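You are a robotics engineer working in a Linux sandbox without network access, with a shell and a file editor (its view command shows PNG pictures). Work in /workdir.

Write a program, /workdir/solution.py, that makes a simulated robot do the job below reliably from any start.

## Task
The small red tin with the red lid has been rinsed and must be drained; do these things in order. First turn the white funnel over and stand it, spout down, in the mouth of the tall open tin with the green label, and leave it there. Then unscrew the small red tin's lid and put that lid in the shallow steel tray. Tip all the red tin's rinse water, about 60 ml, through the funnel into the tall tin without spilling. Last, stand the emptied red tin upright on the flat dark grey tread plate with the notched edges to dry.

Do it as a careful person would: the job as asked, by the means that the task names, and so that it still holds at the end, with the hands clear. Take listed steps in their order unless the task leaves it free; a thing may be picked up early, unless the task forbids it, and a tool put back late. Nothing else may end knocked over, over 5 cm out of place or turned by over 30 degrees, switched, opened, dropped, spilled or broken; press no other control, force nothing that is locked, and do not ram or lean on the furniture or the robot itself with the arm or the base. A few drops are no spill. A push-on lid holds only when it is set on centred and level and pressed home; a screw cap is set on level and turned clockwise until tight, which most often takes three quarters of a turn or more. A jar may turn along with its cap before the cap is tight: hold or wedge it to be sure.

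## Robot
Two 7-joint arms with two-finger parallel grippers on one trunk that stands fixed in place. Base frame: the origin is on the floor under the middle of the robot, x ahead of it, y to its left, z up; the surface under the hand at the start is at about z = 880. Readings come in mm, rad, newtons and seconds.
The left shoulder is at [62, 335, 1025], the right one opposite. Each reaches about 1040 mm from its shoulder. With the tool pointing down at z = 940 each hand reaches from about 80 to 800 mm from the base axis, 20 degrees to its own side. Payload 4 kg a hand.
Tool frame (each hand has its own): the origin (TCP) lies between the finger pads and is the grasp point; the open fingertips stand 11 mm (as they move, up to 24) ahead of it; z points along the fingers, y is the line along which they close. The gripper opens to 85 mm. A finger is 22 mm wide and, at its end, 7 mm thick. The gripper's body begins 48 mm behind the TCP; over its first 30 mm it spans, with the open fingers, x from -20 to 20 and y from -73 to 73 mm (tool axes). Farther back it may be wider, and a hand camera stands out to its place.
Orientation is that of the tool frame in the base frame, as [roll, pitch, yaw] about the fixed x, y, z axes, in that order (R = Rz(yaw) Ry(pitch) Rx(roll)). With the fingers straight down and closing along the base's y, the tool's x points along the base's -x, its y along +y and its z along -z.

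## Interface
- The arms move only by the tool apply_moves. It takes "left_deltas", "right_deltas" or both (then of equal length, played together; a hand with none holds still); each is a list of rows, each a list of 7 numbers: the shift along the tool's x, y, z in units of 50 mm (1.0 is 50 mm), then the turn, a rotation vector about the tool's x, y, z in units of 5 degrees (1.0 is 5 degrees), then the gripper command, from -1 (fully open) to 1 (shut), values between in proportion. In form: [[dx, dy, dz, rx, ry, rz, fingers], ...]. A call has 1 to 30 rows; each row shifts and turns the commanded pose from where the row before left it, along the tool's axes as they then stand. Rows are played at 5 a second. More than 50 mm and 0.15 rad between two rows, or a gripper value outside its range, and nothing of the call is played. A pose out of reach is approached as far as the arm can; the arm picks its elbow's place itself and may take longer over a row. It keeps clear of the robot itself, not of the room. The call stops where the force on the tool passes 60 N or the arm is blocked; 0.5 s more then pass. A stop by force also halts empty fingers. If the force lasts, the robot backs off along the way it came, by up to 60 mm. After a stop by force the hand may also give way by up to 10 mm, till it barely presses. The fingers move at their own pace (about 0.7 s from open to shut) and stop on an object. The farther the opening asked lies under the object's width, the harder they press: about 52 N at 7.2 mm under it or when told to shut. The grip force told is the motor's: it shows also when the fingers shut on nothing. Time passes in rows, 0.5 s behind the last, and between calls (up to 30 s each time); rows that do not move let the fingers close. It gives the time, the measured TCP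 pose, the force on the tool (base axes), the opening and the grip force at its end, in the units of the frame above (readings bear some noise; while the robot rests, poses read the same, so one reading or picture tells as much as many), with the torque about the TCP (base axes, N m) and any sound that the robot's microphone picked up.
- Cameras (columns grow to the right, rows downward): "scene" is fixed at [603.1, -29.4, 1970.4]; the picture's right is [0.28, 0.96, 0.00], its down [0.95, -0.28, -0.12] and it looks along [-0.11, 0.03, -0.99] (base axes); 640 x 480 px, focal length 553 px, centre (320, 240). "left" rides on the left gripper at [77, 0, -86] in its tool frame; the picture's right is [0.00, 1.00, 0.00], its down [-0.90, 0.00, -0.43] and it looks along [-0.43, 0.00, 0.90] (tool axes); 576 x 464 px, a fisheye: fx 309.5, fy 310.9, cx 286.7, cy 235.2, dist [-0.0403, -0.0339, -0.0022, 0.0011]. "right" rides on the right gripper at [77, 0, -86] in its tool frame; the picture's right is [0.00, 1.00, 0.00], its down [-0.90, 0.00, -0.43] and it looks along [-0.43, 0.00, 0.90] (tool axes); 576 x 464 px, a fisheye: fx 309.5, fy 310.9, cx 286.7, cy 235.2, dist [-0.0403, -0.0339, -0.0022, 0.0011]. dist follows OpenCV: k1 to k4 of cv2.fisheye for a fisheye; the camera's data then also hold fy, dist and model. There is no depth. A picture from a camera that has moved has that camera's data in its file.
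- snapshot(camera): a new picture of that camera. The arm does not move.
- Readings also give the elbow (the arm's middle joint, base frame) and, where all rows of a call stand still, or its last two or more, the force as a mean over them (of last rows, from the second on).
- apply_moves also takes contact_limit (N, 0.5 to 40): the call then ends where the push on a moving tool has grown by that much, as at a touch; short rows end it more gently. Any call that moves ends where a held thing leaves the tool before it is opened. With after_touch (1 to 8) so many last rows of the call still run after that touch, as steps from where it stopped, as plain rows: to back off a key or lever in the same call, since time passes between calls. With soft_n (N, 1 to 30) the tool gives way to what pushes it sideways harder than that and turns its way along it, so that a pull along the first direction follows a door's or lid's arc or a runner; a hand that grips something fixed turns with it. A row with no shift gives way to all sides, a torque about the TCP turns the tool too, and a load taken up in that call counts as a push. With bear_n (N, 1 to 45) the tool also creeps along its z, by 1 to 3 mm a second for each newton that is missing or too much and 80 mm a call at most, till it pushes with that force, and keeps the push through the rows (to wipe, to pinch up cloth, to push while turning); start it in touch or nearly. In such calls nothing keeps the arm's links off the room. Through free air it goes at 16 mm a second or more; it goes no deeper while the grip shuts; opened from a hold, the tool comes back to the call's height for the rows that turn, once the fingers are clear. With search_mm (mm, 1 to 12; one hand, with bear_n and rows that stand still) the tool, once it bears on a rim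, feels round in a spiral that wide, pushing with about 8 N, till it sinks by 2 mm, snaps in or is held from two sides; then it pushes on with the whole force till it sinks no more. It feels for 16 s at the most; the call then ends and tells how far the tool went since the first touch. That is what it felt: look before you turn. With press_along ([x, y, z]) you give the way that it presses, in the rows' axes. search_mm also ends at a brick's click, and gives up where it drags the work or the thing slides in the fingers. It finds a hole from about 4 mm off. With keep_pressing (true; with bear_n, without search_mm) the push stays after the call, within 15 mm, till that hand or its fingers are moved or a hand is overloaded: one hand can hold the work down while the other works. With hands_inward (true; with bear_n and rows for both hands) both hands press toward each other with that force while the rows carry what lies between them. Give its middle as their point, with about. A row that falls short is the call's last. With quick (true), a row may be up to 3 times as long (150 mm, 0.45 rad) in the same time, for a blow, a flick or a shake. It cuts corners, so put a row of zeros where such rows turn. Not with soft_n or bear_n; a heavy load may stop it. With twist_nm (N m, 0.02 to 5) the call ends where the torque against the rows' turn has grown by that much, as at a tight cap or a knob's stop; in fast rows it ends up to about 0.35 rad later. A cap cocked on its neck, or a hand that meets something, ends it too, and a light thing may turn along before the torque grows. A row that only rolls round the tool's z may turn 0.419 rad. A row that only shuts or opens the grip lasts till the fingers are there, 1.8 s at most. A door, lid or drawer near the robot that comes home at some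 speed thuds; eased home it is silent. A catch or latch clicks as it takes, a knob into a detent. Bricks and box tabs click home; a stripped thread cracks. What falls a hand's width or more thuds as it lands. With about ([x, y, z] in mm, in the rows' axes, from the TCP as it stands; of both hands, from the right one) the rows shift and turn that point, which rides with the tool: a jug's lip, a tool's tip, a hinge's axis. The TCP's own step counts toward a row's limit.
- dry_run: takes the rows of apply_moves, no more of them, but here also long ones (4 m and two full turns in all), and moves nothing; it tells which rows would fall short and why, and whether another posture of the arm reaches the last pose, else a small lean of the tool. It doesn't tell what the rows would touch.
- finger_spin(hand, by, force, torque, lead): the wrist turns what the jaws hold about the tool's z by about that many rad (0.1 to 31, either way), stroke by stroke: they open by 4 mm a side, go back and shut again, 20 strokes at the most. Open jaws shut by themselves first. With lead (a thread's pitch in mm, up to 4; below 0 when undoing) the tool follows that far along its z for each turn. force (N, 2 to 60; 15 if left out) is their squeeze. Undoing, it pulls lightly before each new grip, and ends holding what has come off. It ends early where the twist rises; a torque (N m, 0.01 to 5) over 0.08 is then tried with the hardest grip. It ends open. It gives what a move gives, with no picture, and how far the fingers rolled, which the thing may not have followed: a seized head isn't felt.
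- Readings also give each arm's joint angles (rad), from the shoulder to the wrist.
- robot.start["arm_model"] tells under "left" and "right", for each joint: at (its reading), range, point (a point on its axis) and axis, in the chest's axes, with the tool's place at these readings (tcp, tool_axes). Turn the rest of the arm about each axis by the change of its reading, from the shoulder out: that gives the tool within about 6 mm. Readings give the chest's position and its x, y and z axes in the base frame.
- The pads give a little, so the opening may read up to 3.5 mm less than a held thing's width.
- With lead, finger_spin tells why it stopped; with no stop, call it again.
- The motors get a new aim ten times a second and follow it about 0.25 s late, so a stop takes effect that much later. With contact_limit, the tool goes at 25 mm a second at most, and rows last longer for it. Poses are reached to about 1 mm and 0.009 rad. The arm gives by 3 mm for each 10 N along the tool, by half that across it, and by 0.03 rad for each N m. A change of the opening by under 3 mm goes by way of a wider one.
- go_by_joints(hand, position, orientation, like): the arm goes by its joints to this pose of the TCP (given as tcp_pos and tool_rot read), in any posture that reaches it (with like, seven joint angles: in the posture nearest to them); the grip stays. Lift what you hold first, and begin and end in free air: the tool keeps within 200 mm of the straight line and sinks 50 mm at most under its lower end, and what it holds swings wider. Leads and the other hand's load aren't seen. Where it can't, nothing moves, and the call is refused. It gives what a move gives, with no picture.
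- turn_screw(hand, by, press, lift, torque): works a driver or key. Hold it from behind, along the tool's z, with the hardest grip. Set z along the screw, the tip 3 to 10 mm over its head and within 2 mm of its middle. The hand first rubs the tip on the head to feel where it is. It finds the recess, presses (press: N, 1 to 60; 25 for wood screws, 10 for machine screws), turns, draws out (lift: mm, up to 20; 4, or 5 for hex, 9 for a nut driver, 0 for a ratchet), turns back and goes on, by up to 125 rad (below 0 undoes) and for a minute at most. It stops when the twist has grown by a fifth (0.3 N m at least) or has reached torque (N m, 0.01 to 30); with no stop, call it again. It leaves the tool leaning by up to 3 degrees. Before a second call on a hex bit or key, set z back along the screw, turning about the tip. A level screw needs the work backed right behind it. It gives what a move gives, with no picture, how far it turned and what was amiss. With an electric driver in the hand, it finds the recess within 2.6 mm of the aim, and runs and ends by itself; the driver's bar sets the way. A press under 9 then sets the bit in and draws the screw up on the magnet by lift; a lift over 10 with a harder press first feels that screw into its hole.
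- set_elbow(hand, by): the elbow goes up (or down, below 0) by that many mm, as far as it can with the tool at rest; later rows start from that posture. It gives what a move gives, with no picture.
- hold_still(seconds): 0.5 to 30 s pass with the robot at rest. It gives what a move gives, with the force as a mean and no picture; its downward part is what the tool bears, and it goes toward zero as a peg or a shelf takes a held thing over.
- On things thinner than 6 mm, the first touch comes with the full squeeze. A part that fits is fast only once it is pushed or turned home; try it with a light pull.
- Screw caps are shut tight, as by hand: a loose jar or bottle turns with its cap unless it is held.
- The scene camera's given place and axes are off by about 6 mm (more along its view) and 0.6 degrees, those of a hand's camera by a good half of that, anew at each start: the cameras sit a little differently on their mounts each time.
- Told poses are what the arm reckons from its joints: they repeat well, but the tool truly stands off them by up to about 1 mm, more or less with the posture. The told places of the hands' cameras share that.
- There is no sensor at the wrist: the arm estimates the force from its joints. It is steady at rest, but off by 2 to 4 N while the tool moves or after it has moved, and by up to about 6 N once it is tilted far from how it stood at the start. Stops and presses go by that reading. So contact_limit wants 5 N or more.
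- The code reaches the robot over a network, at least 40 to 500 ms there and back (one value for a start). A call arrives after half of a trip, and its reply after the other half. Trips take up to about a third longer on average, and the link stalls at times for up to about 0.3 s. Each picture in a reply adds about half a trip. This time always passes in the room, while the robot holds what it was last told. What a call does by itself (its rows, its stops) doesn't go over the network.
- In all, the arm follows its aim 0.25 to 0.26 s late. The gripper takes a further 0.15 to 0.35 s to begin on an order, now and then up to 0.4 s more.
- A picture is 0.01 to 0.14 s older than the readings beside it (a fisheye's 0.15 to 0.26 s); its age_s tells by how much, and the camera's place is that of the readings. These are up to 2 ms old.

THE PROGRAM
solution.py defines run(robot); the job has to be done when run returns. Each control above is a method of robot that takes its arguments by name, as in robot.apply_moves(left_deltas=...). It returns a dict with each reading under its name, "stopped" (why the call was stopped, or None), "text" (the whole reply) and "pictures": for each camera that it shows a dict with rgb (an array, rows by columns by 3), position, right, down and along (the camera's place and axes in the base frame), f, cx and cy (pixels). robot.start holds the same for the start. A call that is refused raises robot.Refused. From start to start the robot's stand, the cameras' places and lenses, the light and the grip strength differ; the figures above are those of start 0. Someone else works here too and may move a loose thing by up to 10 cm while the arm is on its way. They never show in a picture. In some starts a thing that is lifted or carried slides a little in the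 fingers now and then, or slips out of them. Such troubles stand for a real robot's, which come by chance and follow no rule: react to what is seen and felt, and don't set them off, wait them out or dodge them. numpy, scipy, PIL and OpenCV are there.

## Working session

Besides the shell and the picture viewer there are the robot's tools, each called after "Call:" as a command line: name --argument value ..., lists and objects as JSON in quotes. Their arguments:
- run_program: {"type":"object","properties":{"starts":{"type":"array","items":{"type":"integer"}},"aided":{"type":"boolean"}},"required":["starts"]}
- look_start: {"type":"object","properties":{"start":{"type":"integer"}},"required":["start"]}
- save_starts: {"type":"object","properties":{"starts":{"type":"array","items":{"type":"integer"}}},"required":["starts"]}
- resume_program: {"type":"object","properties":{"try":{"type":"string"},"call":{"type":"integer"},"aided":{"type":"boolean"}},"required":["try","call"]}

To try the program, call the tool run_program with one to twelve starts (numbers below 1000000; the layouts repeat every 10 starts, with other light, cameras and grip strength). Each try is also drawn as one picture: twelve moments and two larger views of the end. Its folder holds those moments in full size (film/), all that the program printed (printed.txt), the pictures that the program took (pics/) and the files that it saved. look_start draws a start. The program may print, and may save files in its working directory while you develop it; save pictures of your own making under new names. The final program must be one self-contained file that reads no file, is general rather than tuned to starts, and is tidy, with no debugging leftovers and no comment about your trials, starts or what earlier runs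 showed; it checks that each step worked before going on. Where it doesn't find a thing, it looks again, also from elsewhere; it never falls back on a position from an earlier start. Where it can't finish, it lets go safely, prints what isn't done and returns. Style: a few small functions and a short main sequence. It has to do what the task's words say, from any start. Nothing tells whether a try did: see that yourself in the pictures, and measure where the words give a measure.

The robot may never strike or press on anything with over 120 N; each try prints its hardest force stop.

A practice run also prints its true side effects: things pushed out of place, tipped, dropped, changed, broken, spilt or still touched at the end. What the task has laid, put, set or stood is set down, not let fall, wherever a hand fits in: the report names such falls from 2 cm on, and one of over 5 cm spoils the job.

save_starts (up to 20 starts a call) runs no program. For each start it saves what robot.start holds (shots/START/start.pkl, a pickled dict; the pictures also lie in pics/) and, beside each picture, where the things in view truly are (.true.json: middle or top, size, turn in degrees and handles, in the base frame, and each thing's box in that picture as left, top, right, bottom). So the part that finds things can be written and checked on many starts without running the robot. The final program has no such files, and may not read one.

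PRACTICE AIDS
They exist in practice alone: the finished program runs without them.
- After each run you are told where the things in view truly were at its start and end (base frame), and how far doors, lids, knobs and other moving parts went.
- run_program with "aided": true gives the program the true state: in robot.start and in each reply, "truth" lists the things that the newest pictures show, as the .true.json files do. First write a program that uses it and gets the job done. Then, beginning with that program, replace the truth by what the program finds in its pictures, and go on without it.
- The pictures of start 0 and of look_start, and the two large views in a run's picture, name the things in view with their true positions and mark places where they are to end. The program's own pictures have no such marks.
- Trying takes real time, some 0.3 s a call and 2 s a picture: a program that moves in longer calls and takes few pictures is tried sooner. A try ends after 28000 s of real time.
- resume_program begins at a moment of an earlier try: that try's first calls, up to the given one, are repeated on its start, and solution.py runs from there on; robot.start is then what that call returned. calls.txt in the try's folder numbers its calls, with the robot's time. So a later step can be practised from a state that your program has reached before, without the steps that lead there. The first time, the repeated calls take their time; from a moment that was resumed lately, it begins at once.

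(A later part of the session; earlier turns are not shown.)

```bash
cd /workdir/dev; cat mk.sh; cat src/a_geometry.py src/b_vision.py
```

```text
cd /workdir/dev; cat src/[a-e]_*.py > P.py; cp P.py ../solution.py; [ "$1" = final ] || cat dbg.py "$@" >> ../solution.py; python -c "import P"; wc -l P.py
"""Drains the small red tin through the funnel into the tall tin.

Poses are 4 x 4 matrices in the base frame; lengths are in mm, angles in degrees.
"""
from contextlib import suppress
from dataclasses import dataclass

import cv2
import numpy as np
from scipy.optimize import least_squares
from scipy.spatial.transform import Rotation

BENCH = 880.0
X, Y, Z = np.eye(3)
inv = np.linalg.inv


class Failed(Exception):
    """A step cannot be finished."""


# ---------------------------------------------------------------- geometry

def frame(place=(0, 0, 0), axes=np.eye(3)):
    pose = np.eye(4)
    pose[:3, :3], pose[:3, 3] = axes, place
    return pose


def shift(x=0.0, y=0.0, z=0.0):
    return frame((x, y, z))


def turn(axis, degrees):
    return frame(axes=Rotation.from_rotvec(axis * degrees, degrees=True).as_matrix())


def aim(place, heading, pitch=90):
    """The tool at a place, pointing along a heading and pitched down, camera side up."""
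    return frame(place) @ turn(Z, heading) @ turn(Y, 90 + pitch) @ turn(Z, 180)


def apply(pose, points):
    return np.asarray(points) @ np.swapaxes(pose[..., :3, :3], -1, -2) + pose[..., None, :3, 3]


def at(pose, height=None):
    """The origin of a pose, or the point at a height above the bench in line with it."""
    return pose[:3, 3].copy() if height is None else np.append(pose[:2, 3], BENCH + height)


def length(vectors):
    return np.sqrt(np.einsum("...i,...i", vectors, vectors))


def gap(a, b):
    return length(at(a) - at(b))


def swing(a, b):
    """The angle between the orientations of two poses."""
    return np.degrees(Rotation.from_matrix(a[:3, :3].T @ b[:3, :3]).magnitude())


def tilt(pose):
    return np.degrees(np.arccos(np.clip(pose[2, 2], -1, 1)))


def bearing(vector):
    return np.degrees(np.arctan2(vector[1], vector[0]))


def ring(radius, height, count=48):
    a = np.linspace(0, 2 * np.pi, count, endpoint=False)
    return np.column_stack([radius * np.cos(a), radius * np.sin(a), np.full(count, height)])


def polygon(corners, height, count=48):
    """Evenly spaced points round a polygon."""
    corners = np.array(corners + corners[:1], float)
    run = np.r_[0, np.cumsum(np.linalg.norm(np.diff(corners, axis=0), axis=1))]
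    spots = np.linspace(0, run[-1], count, endpoint=False)
    return np.column_stack([*(np.interp(spots, run, c) for c in corners.T), np.full(count, height)])


# ---------------------------------------------------------------- seeing

def ramp(value, low, high):
    return np.clip((value - low) / (high - low), 0, 1)


class Picture:
    """A picture, the camera that took it, and how red, white, grey or blue each pixel is."""

    def __init__(self, shot, mount=np.eye(4)):
        self.lens = {k: v for k, v in shot.items() if k != "rgb"}
        axes = Rotation.from_matrix(np.column_stack([shot["right"], shot["down"], shot["along"]]))
        self.camera = frame(shot["position"], axes.as_matrix()) @ mount
        self.rgb = cv2.GaussianBlur(np.asarray(shot["rgb"], np.float32), (0, 0), 0.7)
        r, g, b = cv2.split(self.rgb + 12)
        blueness = np.log(b / r)
        blue = ramp(blueness, 0.25, 0.5)
        grey = ramp(blueness, 0.55, 0.3) * ramp(np.abs(np.log(g / r) - blueness / 2), 0.3, 0.15)
        shade = g / np.average(g, weights=blue + 1e-6)
        self.tone = {"blue": blue, "red": ramp(r / np.maximum(g, b), 1.3, 1.7),
                     "grey": grey * ramp(g, 13, 15), "white": grey * ramp(shade, 0.7, 1.1),
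                     "dark": grey * ramp(shade, 0.35, 0.5) * ramp(shade, 1.5, 1.2)}

    def pixels(self, points):
        lens = self.lens
        x, y, z = np.moveaxis((points - self.camera[:3, 3]) @ self.camera[:3, :3], -1, 0)
        if "dist" in lens:
            off_axis = np.hypot(x, y) + 1e-9
            t = np.arctan2(off_axis, z)
            scale = t * np.polyval([*lens["dist"][::-1], 1], np.minimum(t, 1.3) ** 2) / off_axis
        else:
            scale = 1 / np.maximum(z, 1)
        return np.stack([lens["cx"] + lens["f"] * x * scale,
                         lens["cy"] + lens.get("fy", lens["f"]) * y * scale], -1)

    def read(self, pixels, tone=None):
        image = self.rgb if tone is None else self.tone[tone]
        spots = pixels.reshape(len(pixels), -1, 2).astype(np.float32)
        return cv2.remap(image, spots, None, cv2.INTER_LINEAR).reshape(pixels.shape[:-1] + image.shape[2:])


@dataclass(frozen=True, eq=False)
class Shape:
    """A thing's look (closed edges and the tone inside the first) and the height it rests at."""
    name: str
    tone: str
    edges: list
    rest: float = BENCH
    round: bool = True

    def share(self, picture, poses, scales):
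        """How much of the tone shows on copies of the first edge at these scales."""
        points = np.vstack([self.edges[0][k::6] * (scale, scale, 1) for k, scale in enumerate(scales)])
        return picture.read(picture.pixels(apply(poses, points)), self.tone).mean(-1)

    def score(self, picture, poses, reach):
        """0 to 1 for each pose: the tone is right, and the colour jumps across the edges, not along."""
        loops = np.stack([picture.pixels(apply(poses, edge)) for edge in self.edges], 1)
        along = np.roll(loops, 1, 2) - np.roll(loops, -1, 2)
        across = along[..., ::-1] * (reach, -reach) / (length(along)[..., None] + 1e-6)
        a, b = picture.read(loops + across), picture.read(loops - across)
        clutter = (length(a - np.roll(a, 1, 2)) + length(b - np.roll(b, 1, 2))) / 2
        jump = length(a - b)
        sharpness = (jump / (jump + clutter + 0.04 * length(a + b) + 4)).mean((1, 2))
        return sharpness * ramp(self.share(picture, poses, (0.3, 0.6, 0.85)), 0.1, 0.7)


TRAY_OUTLINE = [(-50, -70), (-45, -75), (45, -75), (50, -70), (50, 70), (45, 75), (-45, 75), (-50, 70)]
PLATE_OUTLINE = [(-65, 62), (52, 77), (58, 31), (52, 28), (53, 11), (61, 10), (66, -53), (45, -56),
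                 (46, -68), (-38, -76), (-42, -16), (-33, -9), (-58, -4)]

FUNNEL = Shape("funnel", "white", [ring(58.3, 3.5)])
SEATED_FUNNEL = Shape("funnel in the tall tin", "white", [ring(58.3, -3.5)], BENCH + 202)
TALL_TIN = Shape("tall tin", "grey", [ring(31.5, 158)])
LID = Shape("red lid", "red", [ring(26.4, 9.5)], BENCH + 61)
LOOSE_LID = Shape("red lid", "red", LID.edges, BENCH + 2)
OPEN_TIN = Shape("red tin", "grey", [ring(21, 67.5), ring(23.6, 67.5)])
TRAY = Shape("steel tray", "white", [polygon(TRAY_OUTLINE, 22)], round=False)
PLATE = Shape("tread plate", "dark", [polygon(PLATE_OUTLINE, 5, 72)], round=False)


def motions(steps):
    """Poses from rows of three shifts and a rotation vector."""
    poses = np.tile(np.eye(4), (len(steps), 1, 1))
    poses[:, :3, :3] = Rotation.from_rotvec(steps[:, 3:], degrees=True).as_matrix()
    poses[:, :3, 3] = steps[:, :3]
    return poses


def fit(picture, shape, guess, spread, pivot=None):
    """The best (score, pose) near a guess; spread is along and about the pivot's axes."""
    pivot = guess if pivot is None else pivot
    random = np.random.default_rng(0)
    steps = random.normal(size=(2000, 6))
    for reach in np.geomspace(6, 1.2, 10).tolist() + [1.2] * 4:
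        poses = pivot @ motions(steps * spread) @ inv(pivot) @ guess
        scores = shape.score(picture, poses, reach) - 0.002 * (steps ** 2).sum(1)
        best = steps[np.argsort(-scores)[:30]]
        a, b, c = best[random.integers(30, size=(3, 500))]
        jitter = random.normal(size=(500, 6)) * np.geomspace(0.005, 0.6, 500)[:, None]
        steps = np.vstack([best, a + 0.6 * (b - c) + jitter])
    return scores.max(), poses[scores.argmax()]


def search(picture, shape, middle, span):
    """The best (score, pose) of a thing that rests within reach and within span of a place."""
    offsets = np.arange(-span, span + 1, 8.0)
    places = np.stack(np.meshgrid(middle[0] + offsets, middle[1] + offsets, shape.rest), -1).reshape(-1, 3)
    places = places[(places[:, 0] > 280) & (length(places[:, :2]) < 930)]
    poses = motions(np.pad(places, ((0, 0), (0, 3))))
    promise = shape.share(picture, poses, (0.3, 0.6, 0.85)) - 0.7 * shape.share(picture, poses, (1.3, 1.45))
    likely = np.argsort(-promise)[:1500]
    promise[likely] += 2 * shape.score(picture, poses[likely], 4)
    found = []
    for _ in range(4):
        k = promise.argmax()
        score, pose = fit(picture, shape, poses[k], (8, 8, 4, 0, 0, 0 if shape.round else 120))
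        pose[2, 3] = shape.rest
        found.append((score - 0.15 * shape.share(picture, pose[None], (1.3, 1.45))[0], pose))
        promise[length(places - places[k]) < 50] = -1
    return max(found, key=lambda result: result[0])


def bench_matches(a, b, middle):
    """Pairs of bench points where two pictures put the same patch of speckles."""
    offsets = np.arange(-250.0, 250.0)
    grid = np.stack(np.meshgrid(middle[0] + offsets, middle[1] + offsets, BENCH), -1)[:, :, 0]
    (first, blue), (second, also_blue) = (
        (p.read(p.pixels(grid))[..., 0], p.read(p.pixels(grid), "blue")) for p in (a, b))
    first, second = (cv2.GaussianBlur(v, (0, 0), 0.8) - cv2.GaussianBlur(v, (0, 0), 3) for v in (first, second))
    bare = cv2.erode(np.minimum(blue, also_blue), np.ones((56, 56))) > 0.2
    pairs = []
    for row, col in np.argwhere(bare[40:-40:20, 40:-40:20]) * 20 + 40:
        likeness = cv2.matchTemplate(second[row - 40:row + 41, col - 40:col + 41],
                                     first[row - 22:row + 23, col - 22:col + 23], cv2.TM_CCOEFF_NORMED)
        _, peak, _, (dx, dy) = cv2.minMaxLoc(likeness)
        if peak > 0.45:
            pairs.append((grid[row, col], grid[row + dy - 18, col + dx - 18]))
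    return np.array(pairs).reshape(-1, 2, 3)


def calibrate(pictures, middle):
    """The correction to a hand camera's mount under which its pictures of the bench agree."""
    count = len(pictures)
    links = [(i, j, bench_matches(pictures[i], pictures[j], middle)) for i in range(count) for j in range(i)]
    doubt = np.array([(3, 3, 7, 0.4, 0.4, 0.4)] + [(0.6, 0.6, 0.6, 0.15, 0.15, 0.1)] * count)

    def misfit(errors):
        mount, *play = motions(errors.reshape(-1, 6) * doubt)

        def landing(k, points):
            camera = pictures[k].camera @ mount @ play[k]
            rays = apply(inv(pictures[k].camera), points) @ camera[:3, :3].T
            return camera[:2, 3] + rays[:, :2] * (BENCH - camera[2, 3]) / rays[:, 2:]

        apart = np.concatenate([landing(i, m[:, 0]) - landing(j, m[:, 1]) for i, j, m in links])
        return np.append(np.arctan(apart * (1 + mount[2, 3] / 400)), errors)

    errors = least_squares(misfit, np.zeros(doubt.size), max_nfev=60).x
    return motions(errors.reshape(-1, 6) * doubt)[0]
```

```bash
cd /workdir/dev; cat src/c_rig.py src/d_skills.py
```

```text
# ---------------------------------------------------------------- moving

SIDE = {"left": 1, "right": -1}
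HIGH = 330.0
POSTURE = {("left", "down"): [0.03, 0.4, -0.2, 1.58, 0.09, 1.17, 1.31],
           ("left", "level"): [1.03, 0.4, 0.19, 2.0, -0.05, -0.5, -0.13],
           ("right", "down"): [0.35, 0.43, -0.15, 1.59, 0.07, 1.13, -0.6],
           ("right", "level"): [0.07, 0.36, -0.05, 1.85, -1.67, 1.42, 2.22]}
HAND_BOXES = [((-11, 11), (-50, 50), (-20, 20)), ((-20, 20), (-70, 70), (-85, -25)),
              ((-56, -30), (-20, 20), (-122, -82)), ((63, 100), (-16, 16), (-118, -84)),
              ((0, 83), (-46, 46), (-162, -140)), ((-42, 42), (-42, 42), (-310, -110))]
HAND = np.vstack([np.stack(np.meshgrid(*(np.linspace(*side, 6) for side in box)), -1).reshape(-1, 3)
                  for box in HAND_BOXES])


@dataclass
class Load:
    """What a hand bears: its pose in the tool frame, the opening on it and where it may be put back."""
    shape: Shape
    grip: np.ndarray
    width: float
    home: np.ndarray


class Rig:
    """The robot with its latest readings, what the hands bear and where things were last seen."""

    def __init__(self, robot):
        self.robot = robot
        self.readings = dict(robot.start)
        self.command = {"left": -1.0, "right": -1.0}
        self.mount = dict.fromkeys(("left", "right", "scene"), np.eye(4))
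        self.load = {}
        self.seen = {}

    def call(self, name, **arguments):
        try:
            reply = getattr(self.robot, name)(**arguments)
        except self.robot.Refused as refusal:
            raise Failed(f"{name} was refused: {refusal}") from refusal
        self.readings.update(reply)
        return reply

    def pose(self, hand):
        axes = Rotation.from_euler("xyz", self.readings[hand + "_tool_rot"])
        return frame(self.readings[hand + "_tcp_pos"], axes.as_matrix())

    def opening(self, hand):
        return self.readings[hand + "_opening"]

    def look(self, camera):
        return Picture(self.call("snapshot", camera=camera)["pictures"][camera], self.mount[camera])

    def rows(self, hand, poses, speed, spin):
        """Rows that lead straight through the poses at a speed (mm/s) and spin (degrees/s)."""
        rows, last = [], self.pose(hand)
        for pose in poses:
            change, last = inv(last) @ pose, pose
            twist = Rotation.from_matrix(change[:3, :3]).as_rotvec(degrees=True)
            count = 1 + int(5 * max(length(at(change)) / speed, length(twist) / spin))
            for k in range(count):
                step = at(change) @ turn(twist, k / count)[:3, :3]
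                rows.append((np.r_[step / 50, twist / 5] / count).tolist() + [self.command[hand]])
        return rows

    def reaches(self, hand, poses):
        rows = self.rows(hand, poses, 1e6, 1e6)
        return "every row is in reach" in self.call("dry_run", **{hand + "_deltas": rows})["text"]

    def touches(self, hand, *poses, speed=200, spin=38, **limit):
        """Moves through the poses; tells whether something stopped the hand on the way."""
        rows = self.rows(hand, poses, speed, spin)
        return any(self.call("apply_moves", **{hand + "_deltas": rows[k:k + 30]}, **limit)["stopped"]
                   for k in range(0, len(rows), 30))

    def move(self, hand, *poses, **manner):
        if self.touches(hand, *poses, **manner):
            raise Failed(f"the {hand} hand was stopped: {self.readings['stopped']}")
        if gap(self.pose(hand), poses[-1]) > 10 or swing(self.pose(hand), poses[-1]) > 5:
            raise Failed(f"the {hand} hand fell short of its aim")

    def rise(self, hand, height=HIGH, **manner):
        here = self.pose(hand)
        if here[2, 3] < BENCH + height - 3:
            self.move(hand, frame(at(here, height), here[:3, :3]), **manner)

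    def travel(self, hand, pose, posture):
        """Takes an empty hand high over the bench to a pose, in a posture that suits what follows."""
        def go(target):
            angles = Rotation.from_matrix(target[:3, :3]).as_euler("xyz")
            if self.call("go_by_joints", hand=hand, position=at(target).tolist(), orientation=angles.tolist(),
                         like=POSTURE[hand, posture])["stopped"]:
                raise Failed(f"the {hand} arm was stopped on its way")

        self.rise(hand)
        try:
            go(pose)
        except Failed:
            go(aim((500, 330 * SIDE[hand], BENCH + 420), -45 * SIDE[hand], 60))
            go(pose)

    def fingers(self, hand, width):
        self.command[hand] = 1 - 2 * width / 85
        self.call("apply_moves", **{hand + "_deltas": [[0, 0, 0, 0, 0, 0, self.command[hand]]]})

    def grasp(self, hand, width):
        """Shuts the fingers on something that should be about this wide."""
        self.fingers(hand, 0)
        if abs(self.opening(hand) - width) > 5:
            raise Failed(f"the {hand} hand shut to {self.opening(hand)} mm, not to about {width}")

    def bear(self, hand, shape, pose, home=None):
        self.load[hand] = Load(shape, inv(self.pose(hand)) @ pose, self.opening(hand),
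                               pose if home is None else home)

    def release(self, hand, width):
        self.load.pop(hand, None)
        self.fingers(hand, width)


# ---------------------------------------------------------------- finding and handling things

MIDDLE = np.array([600.0, 0, BENCH])
LOOKOUTS = [(470, 340, 180), (600, 200, 90), (560, 330, 0)]
SURE, LIKELY = 0.6, 0.48


def tour(rig, hand):
    """Yields pictures of one half of the bench from several places."""
    for x, y, heading in LOOKOUTS:
        pose = aim((x, y * SIDE[hand], BENCH + HIGH), -heading * SIDE[hand])
        rig.travel(hand, pose, "down")
        yield rig.look(hand)


def survey(rig):
    """Calibrates both hand cameras, and finds the tall tin, which the hands must keep clear of."""
    for hand, side in SIDE.items():
        rig.mount[hand] = calibrate([rig.look(hand), *tour(rig, hand)], MIDDLE + (-50, 250 * side, 0))
    find(rig, TALL_TIN)


def spot(rig, camera, shape, span=130):
    """A thing's pose in a new picture, sought round where it was last seen; None if it is not there."""
    score, pose = search(rig.look(camera), shape, at(rig.seen[shape]), span)
    if score < LIKELY:
        return None
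    rig.seen[shape] = pose
    return pose


def find(rig, *shapes):
    """Seeks one of these things with every camera, then from other places; gives the one found."""
    def pictures():
        yield from map(rig.look, ("scene", "left", "right"))
        for hand in SIDE:
            if hand not in rig.load:
                yield from tour(rig, hand)
                yield rig.look("scene")

    found = []
    for picture in pictures():
        found += [(*search(picture, shape, MIDDLE, 560), shape) for shape in shapes]
        score, pose, shape = max(found, key=lambda result: result[0])
        if score > SURE:
            break
    if score < LIKELY:
        raise Failed(f"the {shapes[0].name} is nowhere to be seen")
    rig.seen[shape] = pose
    return shape


def room(rig, pose):
    """How far a hand at this pose stays from the tall tin and a funnel in it."""
    seated = SEATED_FUNNEL in rig.seen
    tin, radius, top = (rig.seen[SEATED_FUNNEL], 75, 205) if seated else (rig.seen[TALL_TIN], 40, 160)
    points = apply(pose, HAND) - at(tin, top)
    return np.maximum(length(points[:, :2]) - radius, points[:, 2]).min()


def fan(middle, span, step=10):
    """Headings round a preferred one, the nearest first."""
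    return sorted(middle + np.arange(-span, span + 1, step), key=lambda heading: abs(heading - middle))


def roomiest(rig, poses):
    """The first of these hand poses that has room enough, or else the one with the most."""
    return max(poses, key=lambda pose: min(room(rig, pose), 20))


def close_in(rig, hand, eye, shape, route, speed=200):
    """Follows the poses that route gives for a thing, with a look at it after each.

    Where the thing has moved meanwhile, the hand goes back to the first pose and starts again.
    """
    stage = 0
    for _ in range(14):
        thing = rig.seen[shape]
        poses = route(thing)
        rig.move(hand, poses[stage], speed=speed, **({"contact_limit": 10} if stage else {}))
        seen = spot(rig, eye, shape)
        if seen is None or gap(seen, thing) > 7:
            if stage:
                rig.move(hand, *poses[stage - 1::-1], speed=speed)
            if seen is None:
                find(rig, shape)
            stage = 0
        elif stage + 1 < len(poses):
            stage += 1
        else:
            return route(seen)[-1]
    raise Failed(f"the {shape.name} does not stay in one place")


def in_hand(rig, hand, eye, spread):
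    """Measures anew how a hand's load sits in the fingers."""
    load, tool = rig.load[hand], rig.pose(hand)
    score, pose = fit(rig.look(eye), load.shape, tool @ load.grip, spread, tool)
    if score < LIKELY or rig.opening(hand) < load.width / 2:
        raise Failed(f"the {load.shape.name} has slipped in the {hand} hand")
    load.grip = inv(tool) @ pose
    return load.grip


def standing(rig, hand, place):
    """The hand's pose that brings its load to a place, leant forward if the hand would touch down first."""
    for lean in range(0, 40, 2):
        pose = place @ shift(x=28) @ turn(Y, lean) @ shift(x=-28) @ inv(rig.load[hand].grip)
        if apply(pose, HAND)[:, 2].min() > place[2, 3] + 1:
            break
    return pose


def set_down(rig, hand, pose, width):
    """Lowers a load till it touches, at about this pose of the hand, and opens the fingers."""
    rig.move(hand, shift(z=15) @ pose, speed=60, spin=20)
    if not rig.touches(hand, shift(z=-15) @ pose, speed=10, contact_limit=6):
        raise Failed(f"the {rig.load[hand].shape.name} has found nothing to rest on")
    rig.release(hand, width)


def let_go(rig):
    """Puts back whatever the hands still bear, opens them and lifts them clear."""
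    for hand in ("right", "left"):
        with suppress(Failed):
            load = rig.load.get(hand)
            if load and rig.opening(hand) > load.width / 2:
                pose = standing(rig, hand, load.home)
                if length(at(pose, 0) - at(rig.pose(hand), 0)) > 50:
                    rig.rise(hand, speed=100)
                    rig.move(hand, frame(at(pose, HIGH), pose[:3, :3]), speed=100, spin=20)
                rig.touches(hand, shift(z=15) @ pose, speed=60, spin=20, contact_limit=10)
                rig.touches(hand, shift(z=-30) @ pose, speed=10, contact_limit=6)
        with suppress(Failed):
            rig.release(hand, min(rig.opening(hand) + 32, 85))
            rig.touches(hand, rig.pose(hand) @ shift(z=-35), contact_limit=10)
            rig.rise(hand)
```

```bash
cd /workdir/dev; cat src/e_steps.py dbg.py; cat e6.py
```

```text
# ---------------------------------------------------------------- the funnel

SPOUT_GRIP = shift(z=103) @ turn(X, 180)
RIM_GRIP = shift(y=-55) @ turn(X, -24) @ shift(z=-2)
OFFERED = aim((540, 27, BENCH + 350), -90, 0) @ turn(X, 180)
LYING = shift(z=55) @ turn(Y, 113) @ turn(Z, 180)


def tab_bearing(picture, funnel):
    points = apply(frame(at(funnel)), ring(69, 3, 72))
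    white = picture.read(picture.pixels(points[None]), "white")[0]
    return 5 * np.argmax(sum(np.roll(white, k) for k in (-1, 0, 1)))


def pick_funnel(rig):
    """Lifts the funnel by its spout with the left hand, its tab away from where the right will grip."""
    rig.travel("left", aim(at(rig.seen[FUNNEL], HIGH), -90), "down")
    rig.fingers("left", 50)
    spot(rig, "left", FUNNEL)
    tab = tab_bearing(rig.look("left"), rig.seen[FUNNEL])
    headings = [h for h in fan(-90, 80) if np.cos(np.radians(tab - h + 90)) < 0.6]

    def route(funnel):
        grip = roomiest(rig, [frame(at(funnel)) @ turn(Z, h) @ SPOUT_GRIP for h in headings])
        return [shift(z=height) @ grip for height in (150, 60, 0)]

    grip = close_in(rig, "left", "left", FUNNEL, route)
    rig.move("left", grip, speed=50)
    rig.grasp("left", 18)
    rig.bear("left", FUNNEL, grip @ inv(SPOUT_GRIP))
    rig.move("left", shift(z=40) @ grip, speed=50)
    in_hand(rig, "left", "left", (5, 1, 8, 1, 10, 1))
    rig.rise("left")


def pass_funnel(rig):
    """Turns the funnel on its side and takes it over by the rim with the right hand."""
    rig.travel("right", shift(-40, -80) @ OFFERED @ RIM_GRIP @ shift(z=-100), "level")
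    rig.fingers("right", 45)
    rig.move("left", OFFERED @ inv(rig.load["left"].grip))
    for back, speed in ((60, 200), (0, 75)):
        funnel = rig.pose("left") @ in_hand(rig, "left", "left", (4, 1, 5, 1, 8, 1))
        rig.move("right", funnel @ RIM_GRIP @ shift(z=-back), speed=speed)
    rig.grasp("right", 8.5)
    rig.bear("right", FUNNEL, funnel, frame(at(rig.load["left"].home)) @ turn(Z, 90) @ LYING)
    rig.release("left", 50)
    rig.move("left", rig.pose("left") @ shift(z=-100))


def seat_funnel(rig):
    """Lowers the funnel, spout down, into the tall tin with the right hand while the left watches."""
    def route(tin):
        grip = rig.load["right"].grip
        return [frame(at(tin, height)) @ turn(Z, 110) @ turn(X, 180) @ inv(grip) for height in (325, 300)]

    rig.move("left", aim(at(rig.seen[TALL_TIN], 400) + (0, 250, 0), -90, 20))
    rig.move("right", route(rig.seen[TALL_TIN])[0])
    in_hand(rig, "right", "left", (5, 2, 5, 2, 8, 1))
    pose = close_in(rig, "right", "right", TALL_TIN, route)
    rig.move("right", shift(z=-70) @ pose, contact_limit=8)
    in_hand(rig, "right", "left", (4, 2, 4, 2, 6, 1))
    rig.touches("right", shift(z=-96) @ route(rig.seen[TALL_TIN])[-1], speed=20, contact_limit=8)
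    rig.release("right", 22)
    rig.move("right", rig.pose("right") @ shift(z=-80), speed=75)


def check_seat(rig, eye):
    """Makes sure that the funnel stands straight in the tall tin."""
    guess = frame(at(rig.seen.get(SEATED_FUNNEL, rig.seen[TALL_TIN]), 202))
    score, pose = fit(rig.look(eye), SEATED_FUNNEL, guess, (6, 6, 3, 8, 8, 0), guess @ shift(z=-45))
    if score < LIKELY or tilt(pose) > 12 or abs(pose[2, 3] - guess[2, 3]) > 12:
        raise Failed("the funnel does not stand straight in the tall tin")
    rig.seen[SEATED_FUNNEL] = frame(at(pose, 202))


def stand_funnel(rig):
    find(rig, FUNNEL)
    pick_funnel(rig)
    pass_funnel(rig)
    seat_funnel(rig)
    check_seat(rig, "left")


# ---------------------------------------------------------------- the red tin

TIN_GRIP = aim((-6, 0, 30), 0, 22)
LID_GRIP = aim((0, 0, 22), 0)


def heading_of(pose):
    """The bearing of a hand's camera side."""
    return bearing(pose[:3, 1]) + 90


def hold_tin(rig, shape):
    """Takes the red tin, shut or open, round its middle with the left hand, and leaves it standing."""
    def route(tin):
        grip = roomiest(rig, [frame(at(tin, 0)) @ turn(Z, h) @ TIN_GRIP for h in fan(-40, 50)])
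        return [grip @ inv(TIN_GRIP) @ shift(-10, 0, height) @ TIN_GRIP for height in (90, 0)]

    rig.travel("right", aim((480, -380, BENCH + HIGH), 0), "down")
    rig.travel("left", shift(z=HIGH - 120) @ route(rig.seen[shape])[0], "level")
    rig.fingers("left", 85)
    tin = close_in(rig, "left", "left", shape, route) @ inv(TIN_GRIP) @ shift(x=10)
    rig.move("left", tin @ TIN_GRIP, speed=50)
    rig.grasp("left", 54)
    rig.bear("left", OPEN_TIN, tin)


def reach_lid(rig, shape, heading):
    """Brings the open right hand down round the lid; gives the hand's pose there."""
    def route(lid):
        return [frame(at(lid)) @ shift(z=height) @ turn(Z, heading) @ LID_GRIP for height in (130, 0)]

    rig.rise("right")
    rig.move("right", shift(z=HIGH - 200) @ route(rig.seen[shape])[0])
    rig.fingers("right", 66)
    return close_in(rig, "right", "right", shape, route)


def unscrew(rig):
    """Turns the lid anticlockwise stroke by stroke, till a light pull takes it off."""
    start = reach_lid(rig, LID, heading_of(rig.pose("left")) - 45)
    for stroke in range(10):
        rig.move("right", start)
        rig.grasp("right", 52.5)
        start = shift(z=1 if stroke < 4 else 0) @ start
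        end = start @ turn(Z, -80)
        rig.move("right", end, spin=28)
        if stroke >= 3:
            if not rig.touches("right", shift(z=10) @ end, speed=10, contact_limit=8):
                return rig.bear("right", LID, rig.pose("right") @ inv(LID_GRIP), end @ inv(LID_GRIP))
            rig.move("right", end)
        rig.fingers("right", 66)
    raise Failed("the lid does not come off")


def lay_lid(rig):
    """Lays the lid that the right hand holds in the middle of the tray."""
    def route(tray):
        heading = (bearing(tray[:3, 0]) + 90) % 180 - 90
        return [frame(at(tray, height)) @ turn(Z, heading) @ LID_GRIP for height in (170, 70)]

    rig.rise("right", 210, speed=100)
    find(rig, TRAY)
    set_down(rig, "right", shift(z=-66) @ close_in(rig, "right", "right", TRAY, route), 64)
    rig.rise("right", 220)


def lid_in_tray(rig):
    x, y, _ = at(inv(rig.seen[TRAY]) @ rig.seen[LOOSE_LID])
    return abs(x) < 30 and abs(y) < 55


def open_tin(rig):
    if find(rig, LID) is LID:
        hold_tin(rig, LID)
        unscrew(rig)
    lay_lid(rig)
    rig.seen[LOOSE_LID] = rig.seen[TRAY]
    if spot(rig, "right", LOOSE_LID) is None or not lid_in_tray(rig):
        raise Failed("the lid is not in the tray")


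def tin_grip(rig):
    """Measures how the open tin sits in the left hand; it must still be square and held low."""
    grip = in_hand(rig, "left", "left", (12, 2, 12, 3, 15, 3))
    along, _, height = at(inv(grip))
    if swing(inv(grip), TIN_GRIP) > 18 or height > 39 or not -17 < along < 16:
        raise Failed("the red tin has slid too far in the fingers")
    return grip


def lift_tin(rig):
    """Lifts the open tin gently to above the funnel's rim, with looks at how it sits on the way."""
    if "left" not in rig.load:
        hold_tin(rig, find(rig, OPEN_TIN))
    for height, speed in ((65, 25), (110, 25), (290, 75)):
        tin_grip(rig)
        rig.rise("left", height, speed=speed)


def tipped(funnel, heading, degrees, grip):
    """The left hand's pose with the tin tipped sideways, its lip just short of the funnel's middle."""
    height = np.interp(degrees, (0, 50), (100, 58))
    lip = frame(at(funnel)) @ turn(Z, heading) @ shift(0, -8, height)
    return lip @ turn(X, -degrees) @ shift(0, -24, -68) @ inv(grip)


def drain_tin(rig):
    rig.rise("right")
    rig.move("right", aim(at(rig.seen[SEATED_FUNNEL], 370) + (10, -250, 0), 75, 40))
    lift_tin(rig)
    heading = -60

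    def route(funnel):
        grip = tin_grip(rig)
        return [shift(z=30) @ tipped(funnel, heading, 0, grip), tipped(funnel, heading, 0, grip)]

    close_in(rig, "left", "right", SEATED_FUNNEL, route, speed=100)
    for first, last, step in ((5, 45, 5), (47, 91, 2), (94, 127, 3)):
        grip = tin_grip(rig)
        rig.move("left", *(tipped(rig.seen[SEATED_FUNNEL], heading, d, grip) for d in range(first, last + 1, step)))
    rig.call("hold_still", seconds=3)
    grip = in_hand(rig, "left", "left", (12, 2, 12, 3, 15, 3))
    emptied = tilt(rig.pose("left") @ grip) > 115
    rig.move("left", *(tipped(rig.seen[SEATED_FUNNEL], heading, d, grip) for d in range(120, -1, -5)))
    if not emptied:
        raise Failed("the red tin was not tipped far enough")


def park_tin(rig):
    def route(plate):
        in_hand(rig, "left", "left", (12, 2, 12, 3, 15, 3))
        spot_on_plate = frame(apply(plate, [(5, 2, 5)])[0])
        pose = roomiest(rig, [standing(rig, "left", spot_on_plate @ turn(Z, h)) for h in fan(-45, 40)])
        return [shift(z=height) @ pose for height in (255, 60)]

    if "left" not in rig.load:
        lift_tin(rig)
    rig.rise("left", 290, speed=100)
    find(rig, PLATE)
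    rig.move("right", aim(at(rig.seen[PLATE], 300) + (-170, -230, 0), 60, 45))
    pose = close_in(rig, "left", "right", PLATE, route, speed=100)
    set_down(rig, "left", shift(z=-60) @ pose, 85)
    rig.move("left", rig.pose("left") @ shift(z=-10), rig.pose("left") @ shift(z=-20), speed=50)
    rig.rise("left", 160, speed=100)
    rig.seen[OPEN_TIN] = rig.seen[PLATE]
    tin = spot(rig, "left", OPEN_TIN)
    if tin is None or gap(tin, rig.seen[PLATE]) > 25:
        raise Failed("the red tin does not stand on the plate")


# ---------------------------------------------------------------- the job

STEPS = [(survey, "look over the bench"),
         (stand_funnel, "stand the funnel in the tall tin"),
         (open_tin, "unscrew the red tin's lid and put it in the tray"),
         (drain_tin, "tip the rinse water through the funnel"),
         (park_tin, "stand the red tin on the tread plate")]


def attempt(rig, step, tries=4):
    """Does a step; after a trouble it puts everything down and begins the step again."""
    for _ in range(tries):
        try:
            step(rig)
            return True
        except Failed as trouble:
            print("Trouble:", trouble)
            let_go(rig)
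    return False


def run(robot):
    rig = Rig(robot)
    for k, (step, _) in enumerate(STEPS):
        if not attempt(rig, step):
            print("Not done:", "; ".join(words for _, words in STEPS[k:]))
            return
    let_go(rig)
    print("Done.")


# ======== development logging
import pickle, warnings, sys, traceback
warnings.simplefilter('ignore')
_KEEP={'funnel':'funnel','steam oil tin':'tall','tapping paste tin':'red','tread plate':'plate','steel parts tray':'tray'}
LOG=[]; _tr={}; _n=[0]
def _where():
    return '/'.join(f.name for f in traceback.extract_stack() if f.filename==_where.__code__.co_filename and not f.name.startswith(('_','<')) and f.name not in ('run','attempt','call'))
def _truth(r):
    for t in r.get('truth',[]) or []:
        k=_KEEP.get(t['name']) or ('lid' if t['name']=='lid' and t['size'][0]<60 else None)
        if k: _tr[k]={x:t[x] for x in ('centre','yaw','tilt')}
_call0=Rig.call
def _call(s,name,**kw):
    try: r=_call0(s,name,**kw)
    except Failed as e:
        LOG.append(dict(kind='refused',n=_n[0],where=_where(),text=str(e))); raise
    _n[0]+=1; _truth(r)
    LOG.append(dict(kind='call',n=_n[0],name=name,where=_where(),t=s.readings['t'],stopped=r.get('stopped'),text=r['text'] if name=='dry_run' or r.get('stopped') else '',truth=dict(_tr),now={k:v for k,v in s.readings.items() if k.startswith(('left_','right_'))}))
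    return r
Rig.call=_call
_look0=Rig.look
def _look(s,c):
    p=_look0(s,c); p.n=_n[0]; p.cam=c; return p
Rig.look=_look
_search0,_fit0=search,fit; _depth=[0]
def _rec(kind,picture,shape,r):
    LOG.append(dict(kind=kind,n=picture.n,cam=picture.cam,where=_where(),shape=[k for k,v in globals().items() if v is shape][0],score=r[0],pose=r[1].copy(),camera=picture.camera,truth=dict(_tr)))
def _search(picture,shape,*a):
    _depth[0]=1; r=_search0(picture,shape,*a); _depth[0]=0; _rec('search',picture,shape,r); return r
def _fit(picture,shape,*a):
    r=_fit0(picture,shape,*a)
    if not _depth[0]: _rec('fit',picture,shape,r)
    return r
search,fit=_search,_fit
_run0=run
def run(robot):
    _truth(robot.start)
    try: _run0(robot)
    finally: pickle.dump(LOG,open('log.pkl','wb'))
import pickle, warnings
warnings.simplefilter('ignore')
KEEP={'funnel':'funnel','steam oil tin':'tall','tapping paste tin':'red','tread plate':'plate','steel parts tray':'tray'}
class Log(Rig):
    def __init__(s,robot):
        super().__init__(robot); s.tr={}; s.recs=[]; s.n=0; s.ev=[]; s.upd(robot.start,'start')
    def upd(s,r,name):
        for t in r.get('truth',[]):
            k=KEEP.get(t['name']) or ('lid' if t['name']=='lid' and t['size'][0]<60 else None)
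            if k: s.tr[k]=t
        s.ev.append((s.n,name,s.now['t'],{k:(t['centre'],t['yaw'],t['tilt']) for k,t in s.tr.items()},{k:v for k,v in s.now.items() if k.startswith(('left_','right_'))},r.get('stopped'),{k:v for k,v in r.items() if 'sound' in k}))
    def call(s,name,**kw):
        r=super().call(name,**kw); s.n+=1; s.upd(r,name); return r
    def shot(s,c,tag):
        p=dict(s.look(c)); p['png']=cv2.imencode('.png',p.pop('rgb')[:,:,::-1])[1]
        s.recs.append(dict(tag=tag,cam=c,pic=p,truth=dict(s.tr),now={k:v for k,v in s.now.items() if k.startswith(('left_','right_'))}))
    def at(s,k): return np.array(s.tr[k]['centre'],float)*[1,1,0]
def job(g):
    Z=lambda z:np.array([0,0,z],float)
    def fun():
        y=np.radians(g.tr['funnel']['yaw']); return g.at('funnel')-10*np.array([np.cos(y),np.sin(y),0])
    g.joints('left',fun()+Z(1130),attitude(-90,90),[0.03,0.4,-0.2,1.58,0.09,1.17,1.31])
    g.fingers('left',50); g.shot('left','f_hover')
    for k in range(3):
        f=fun(); g.move('left',f+Z(1050)); g.shot('left','f_mid')
        if np.linalg.norm(f-fun())>4: continue
        g.move('left',f+Z(983),step=20,contact_limit=10); g.shot('left','f_low')
        if np.linalg.norm(f-fun())<4: break
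        g.move('left',f+Z(1050))
    g.fingers('left',0)
    g.move('left',f+Z(1010),step=10); g.move('left',f+Z(1180)); g.shot('left','f_lifted')
    if g.now['left_opening']<8: return 'funnel lost at lift'
    g.joints('right',[400,-200,1230],attitude(70,0),[-0.36,0.44,-0.64,1.83,1.6,-1.18,-0.91])
    g.move('left',[540,130,1230],attitude(-90,0)); g.shot('left','f_offer')
    if g.now['left_opening']<8: return 'funnel lost at offer'
    M=np.array([540,27,1230.]); n=np.array([0,1.,0]); o=np.array([-1.,0,0]); a=np.radians(24)
    z=n*np.cos(a)-o*np.sin(a); rim=M+o*55; R=attitude(66,0)
    g.fingers('right',45)
    g.move('right',rim-90*z,R); g.shot('right','f_pre'); g.shot('scene','f_pre')
    g.move('right',rim-2*z,R,step=15); g.shot('right','f_in')
    g.fingers('right',0); g.fingers('left',50)
    g.move('left',[540,230,1230]); g.shot('right','f_taken')
    g.move('left',[540,290,1280],attitude(-90,20))
    Q=turn(UP,20)@turn([1,0,0],-90)
    def pose(Mw): return Mw+Q@(rim-2*z-M),Q@R
    for k in range(3):
        T=g.at('tall'); g.move('right',*pose(T+Z(1190))); g.shot('left','f_over'); g.shot('right','f_over')
        if np.linalg.norm(T-g.at('tall'))<4: break
    if g.now['right_opening']<2: return 'funnel lost over tin'
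    g.move('right',*pose(T+Z(1100)),step=20,contact_limit=8)
    g.move('right',*pose(T+Z(1084)),step=5,contact_limit=8)
    g.fingers('right',22)
    p,R=g.pose('right'); g.move('right',p-80*R[:,2],step=15); g.shot('left','f_seated'); g.shot('right','f_seated'); g.shot('scene','f_seated')
    g.move('right',[450,-200,1250]); g.grip['right']=-1
    c=g.at('red')
    g.joints('right',c+Z(1200),attitude(-85,90),[0.64,0.43,0.28,1.6,-0.13,1.13,-1.9])
    g.move('right',c+Z(1080)); g.shot('right','r_hover'); c=g.at('red')
    g.move('right',c+[0,-190,1200],attitude(0,90)); g.shot('right','tray_high')
    R=attitude(-40,22); f=attitude(-40,0)[:,2]
    g.joints('left',c+Z(1200)-16*f,R,[1.03,0.4,0.19,2.0,-0.05,-0.5,-0.13])
    g.fingers('left',85)
    for k in range(3):
        c=g.at('red'); p=c+Z(910)-6*f
        g.move('left',p+Z(90)-10*f); g.shot('left','r_above')
        if np.linalg.norm(c-g.at('red'))>4: continue
        g.move('left',p-10*f,step=20,contact_limit=10); g.shot('left','r_low')
        if np.linalg.norm(c-g.at('red'))<4: break
        g.move('left',p+Z(90)-10*f)
    g.move('left',p,step=10); g.fingers('left',0); g.shot('left','r_held')
    g.move('right',c+Z(1100),attitude(-85,90)); g.fingers('right',66); g.shot('right','r_over')
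    c=c+Z(963); g.move('right',c,step=20); g.shot('right','r_lid')
    for k in range(7):
        g.move('right',c,attitude(-85,90)); g.fingers('right',0); c[2]+=1
        g.move('right',c,attitude(-5,90),ang=0.1)
        if k>=3:
            r=g.move('right',c+[0,0,10],step=2,contact_limit=8)
            if not r['stopped']: break
            g.move('right',c)
        g.fingers('right',66)
    g.move('right',c+[0,0,110],step=20); g.shot('right','lid_off'); g.shot('left','r_open')
    if g.now['right_opening']<40: return 'lid lost at lift'
    for k in range(3):
        t=g.at('tray'); g.move('right',t+Z(1050),attitude(0,90)); g.shot('right','tray_over')
        if np.linalg.norm(t-g.at('tray'))<4: break
    if g.now['right_opening']<40: return 'lid lost over tray'
    g.move('right',t+Z(920),step=30); g.move('right',t+Z(895),step=3,contact_limit=6)
    g.fingers('right',64); g.move('right',t+Z(1100)); g.shot('right','lid_in')
    g.move('right',[560,-180,1250],attitude(75,40)); g.shot('right','f_watch')
    p,R=g.pose('left'); base=R.T@(g.at('red')+Z(g.tr['red']['centre'][2]-34)-p); axis=R.T@UP
    g.move('left',p+[0,0,30],step=10); g.shot('left','r_lift')
    if g.now['left_opening']<40: return 'tin lost at lift'
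    g.move('left',p+[0,0,230],step=20)
    h=-60; f=attitude(h,0)[:,2]; l=np.cross(UP,f); R0=attitude(h,22)
    lip=base+68*axis+24*R0.T@l
    def pose(t):
        Q=turn(f,-t)@R0; z=1082+np.interp(t,[0,50],[90,55])
        return g.at('tall')+Z(z)-8*l-Q@lip,Q
    g.path('left',[pose(0)],step=20,ang=0.07); g.shot('right','p_0'); g.shot('left','p_0')
    if g.now['left_opening']<40: return 'tin lost over funnel'
    g.path('left',[pose(t) for t in range(5,50,5)]); g.shot('left','p_45')
    g.path('left',[pose(t) for t in range(50,92,2)]); g.shot('left','p_90')
    g.path('left',[pose(t) for t in range(92,126,3)]); g.call('hold_still',seconds=3); g.shot('left','p_125')
    g.path('left',[pose(t) for t in range(120,-1,-5)])
    g.move('right',g.at('plate')+[-170,-230,1180],attitude(60,45)); g.shot('right','plate_watch')
    R1=attitude(-45,22)
    for k in range(3):
        P=g.at('plate'); q=P+Z(885)-R1@base
        g.path('left',[(q+[0,0,240],R1),(q+[0,0,80],R1)] if k==0 else [(q+[0,0,80],R1)]); g.shot('left','plate_over'); g.shot('right','plate_over'); g.shot('scene','plate_over')
        if np.linalg.norm(P-g.at('plate'))<4: break
    if g.now['left_opening']<40: return 'tin lost over plate'
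    g.move('left',q+[0,0,12],step=20); g.move('left',q-[0,0,8],step=2,contact_limit=6)
    g.fingers('left',85); g.move('left',q+[0,0,150]-20*R1[:,2],step=20); g.shot('left','end'); g.shot('right','end')
    return 'done'
def run(robot):
    g=Log(robot)
    try:
        res=job(g)
        if res!='done':
            g.call('hold_still',seconds=2); g.shot('scene','lost'); g.shot('left','lost'); g.shot('right','lost')
    except robot.Refused as e: res='refused '+str(e)
    pickle.dump((g.recs,g.ev,res),open('log.pkl','wb'))
    print('\n'*3,res)
```

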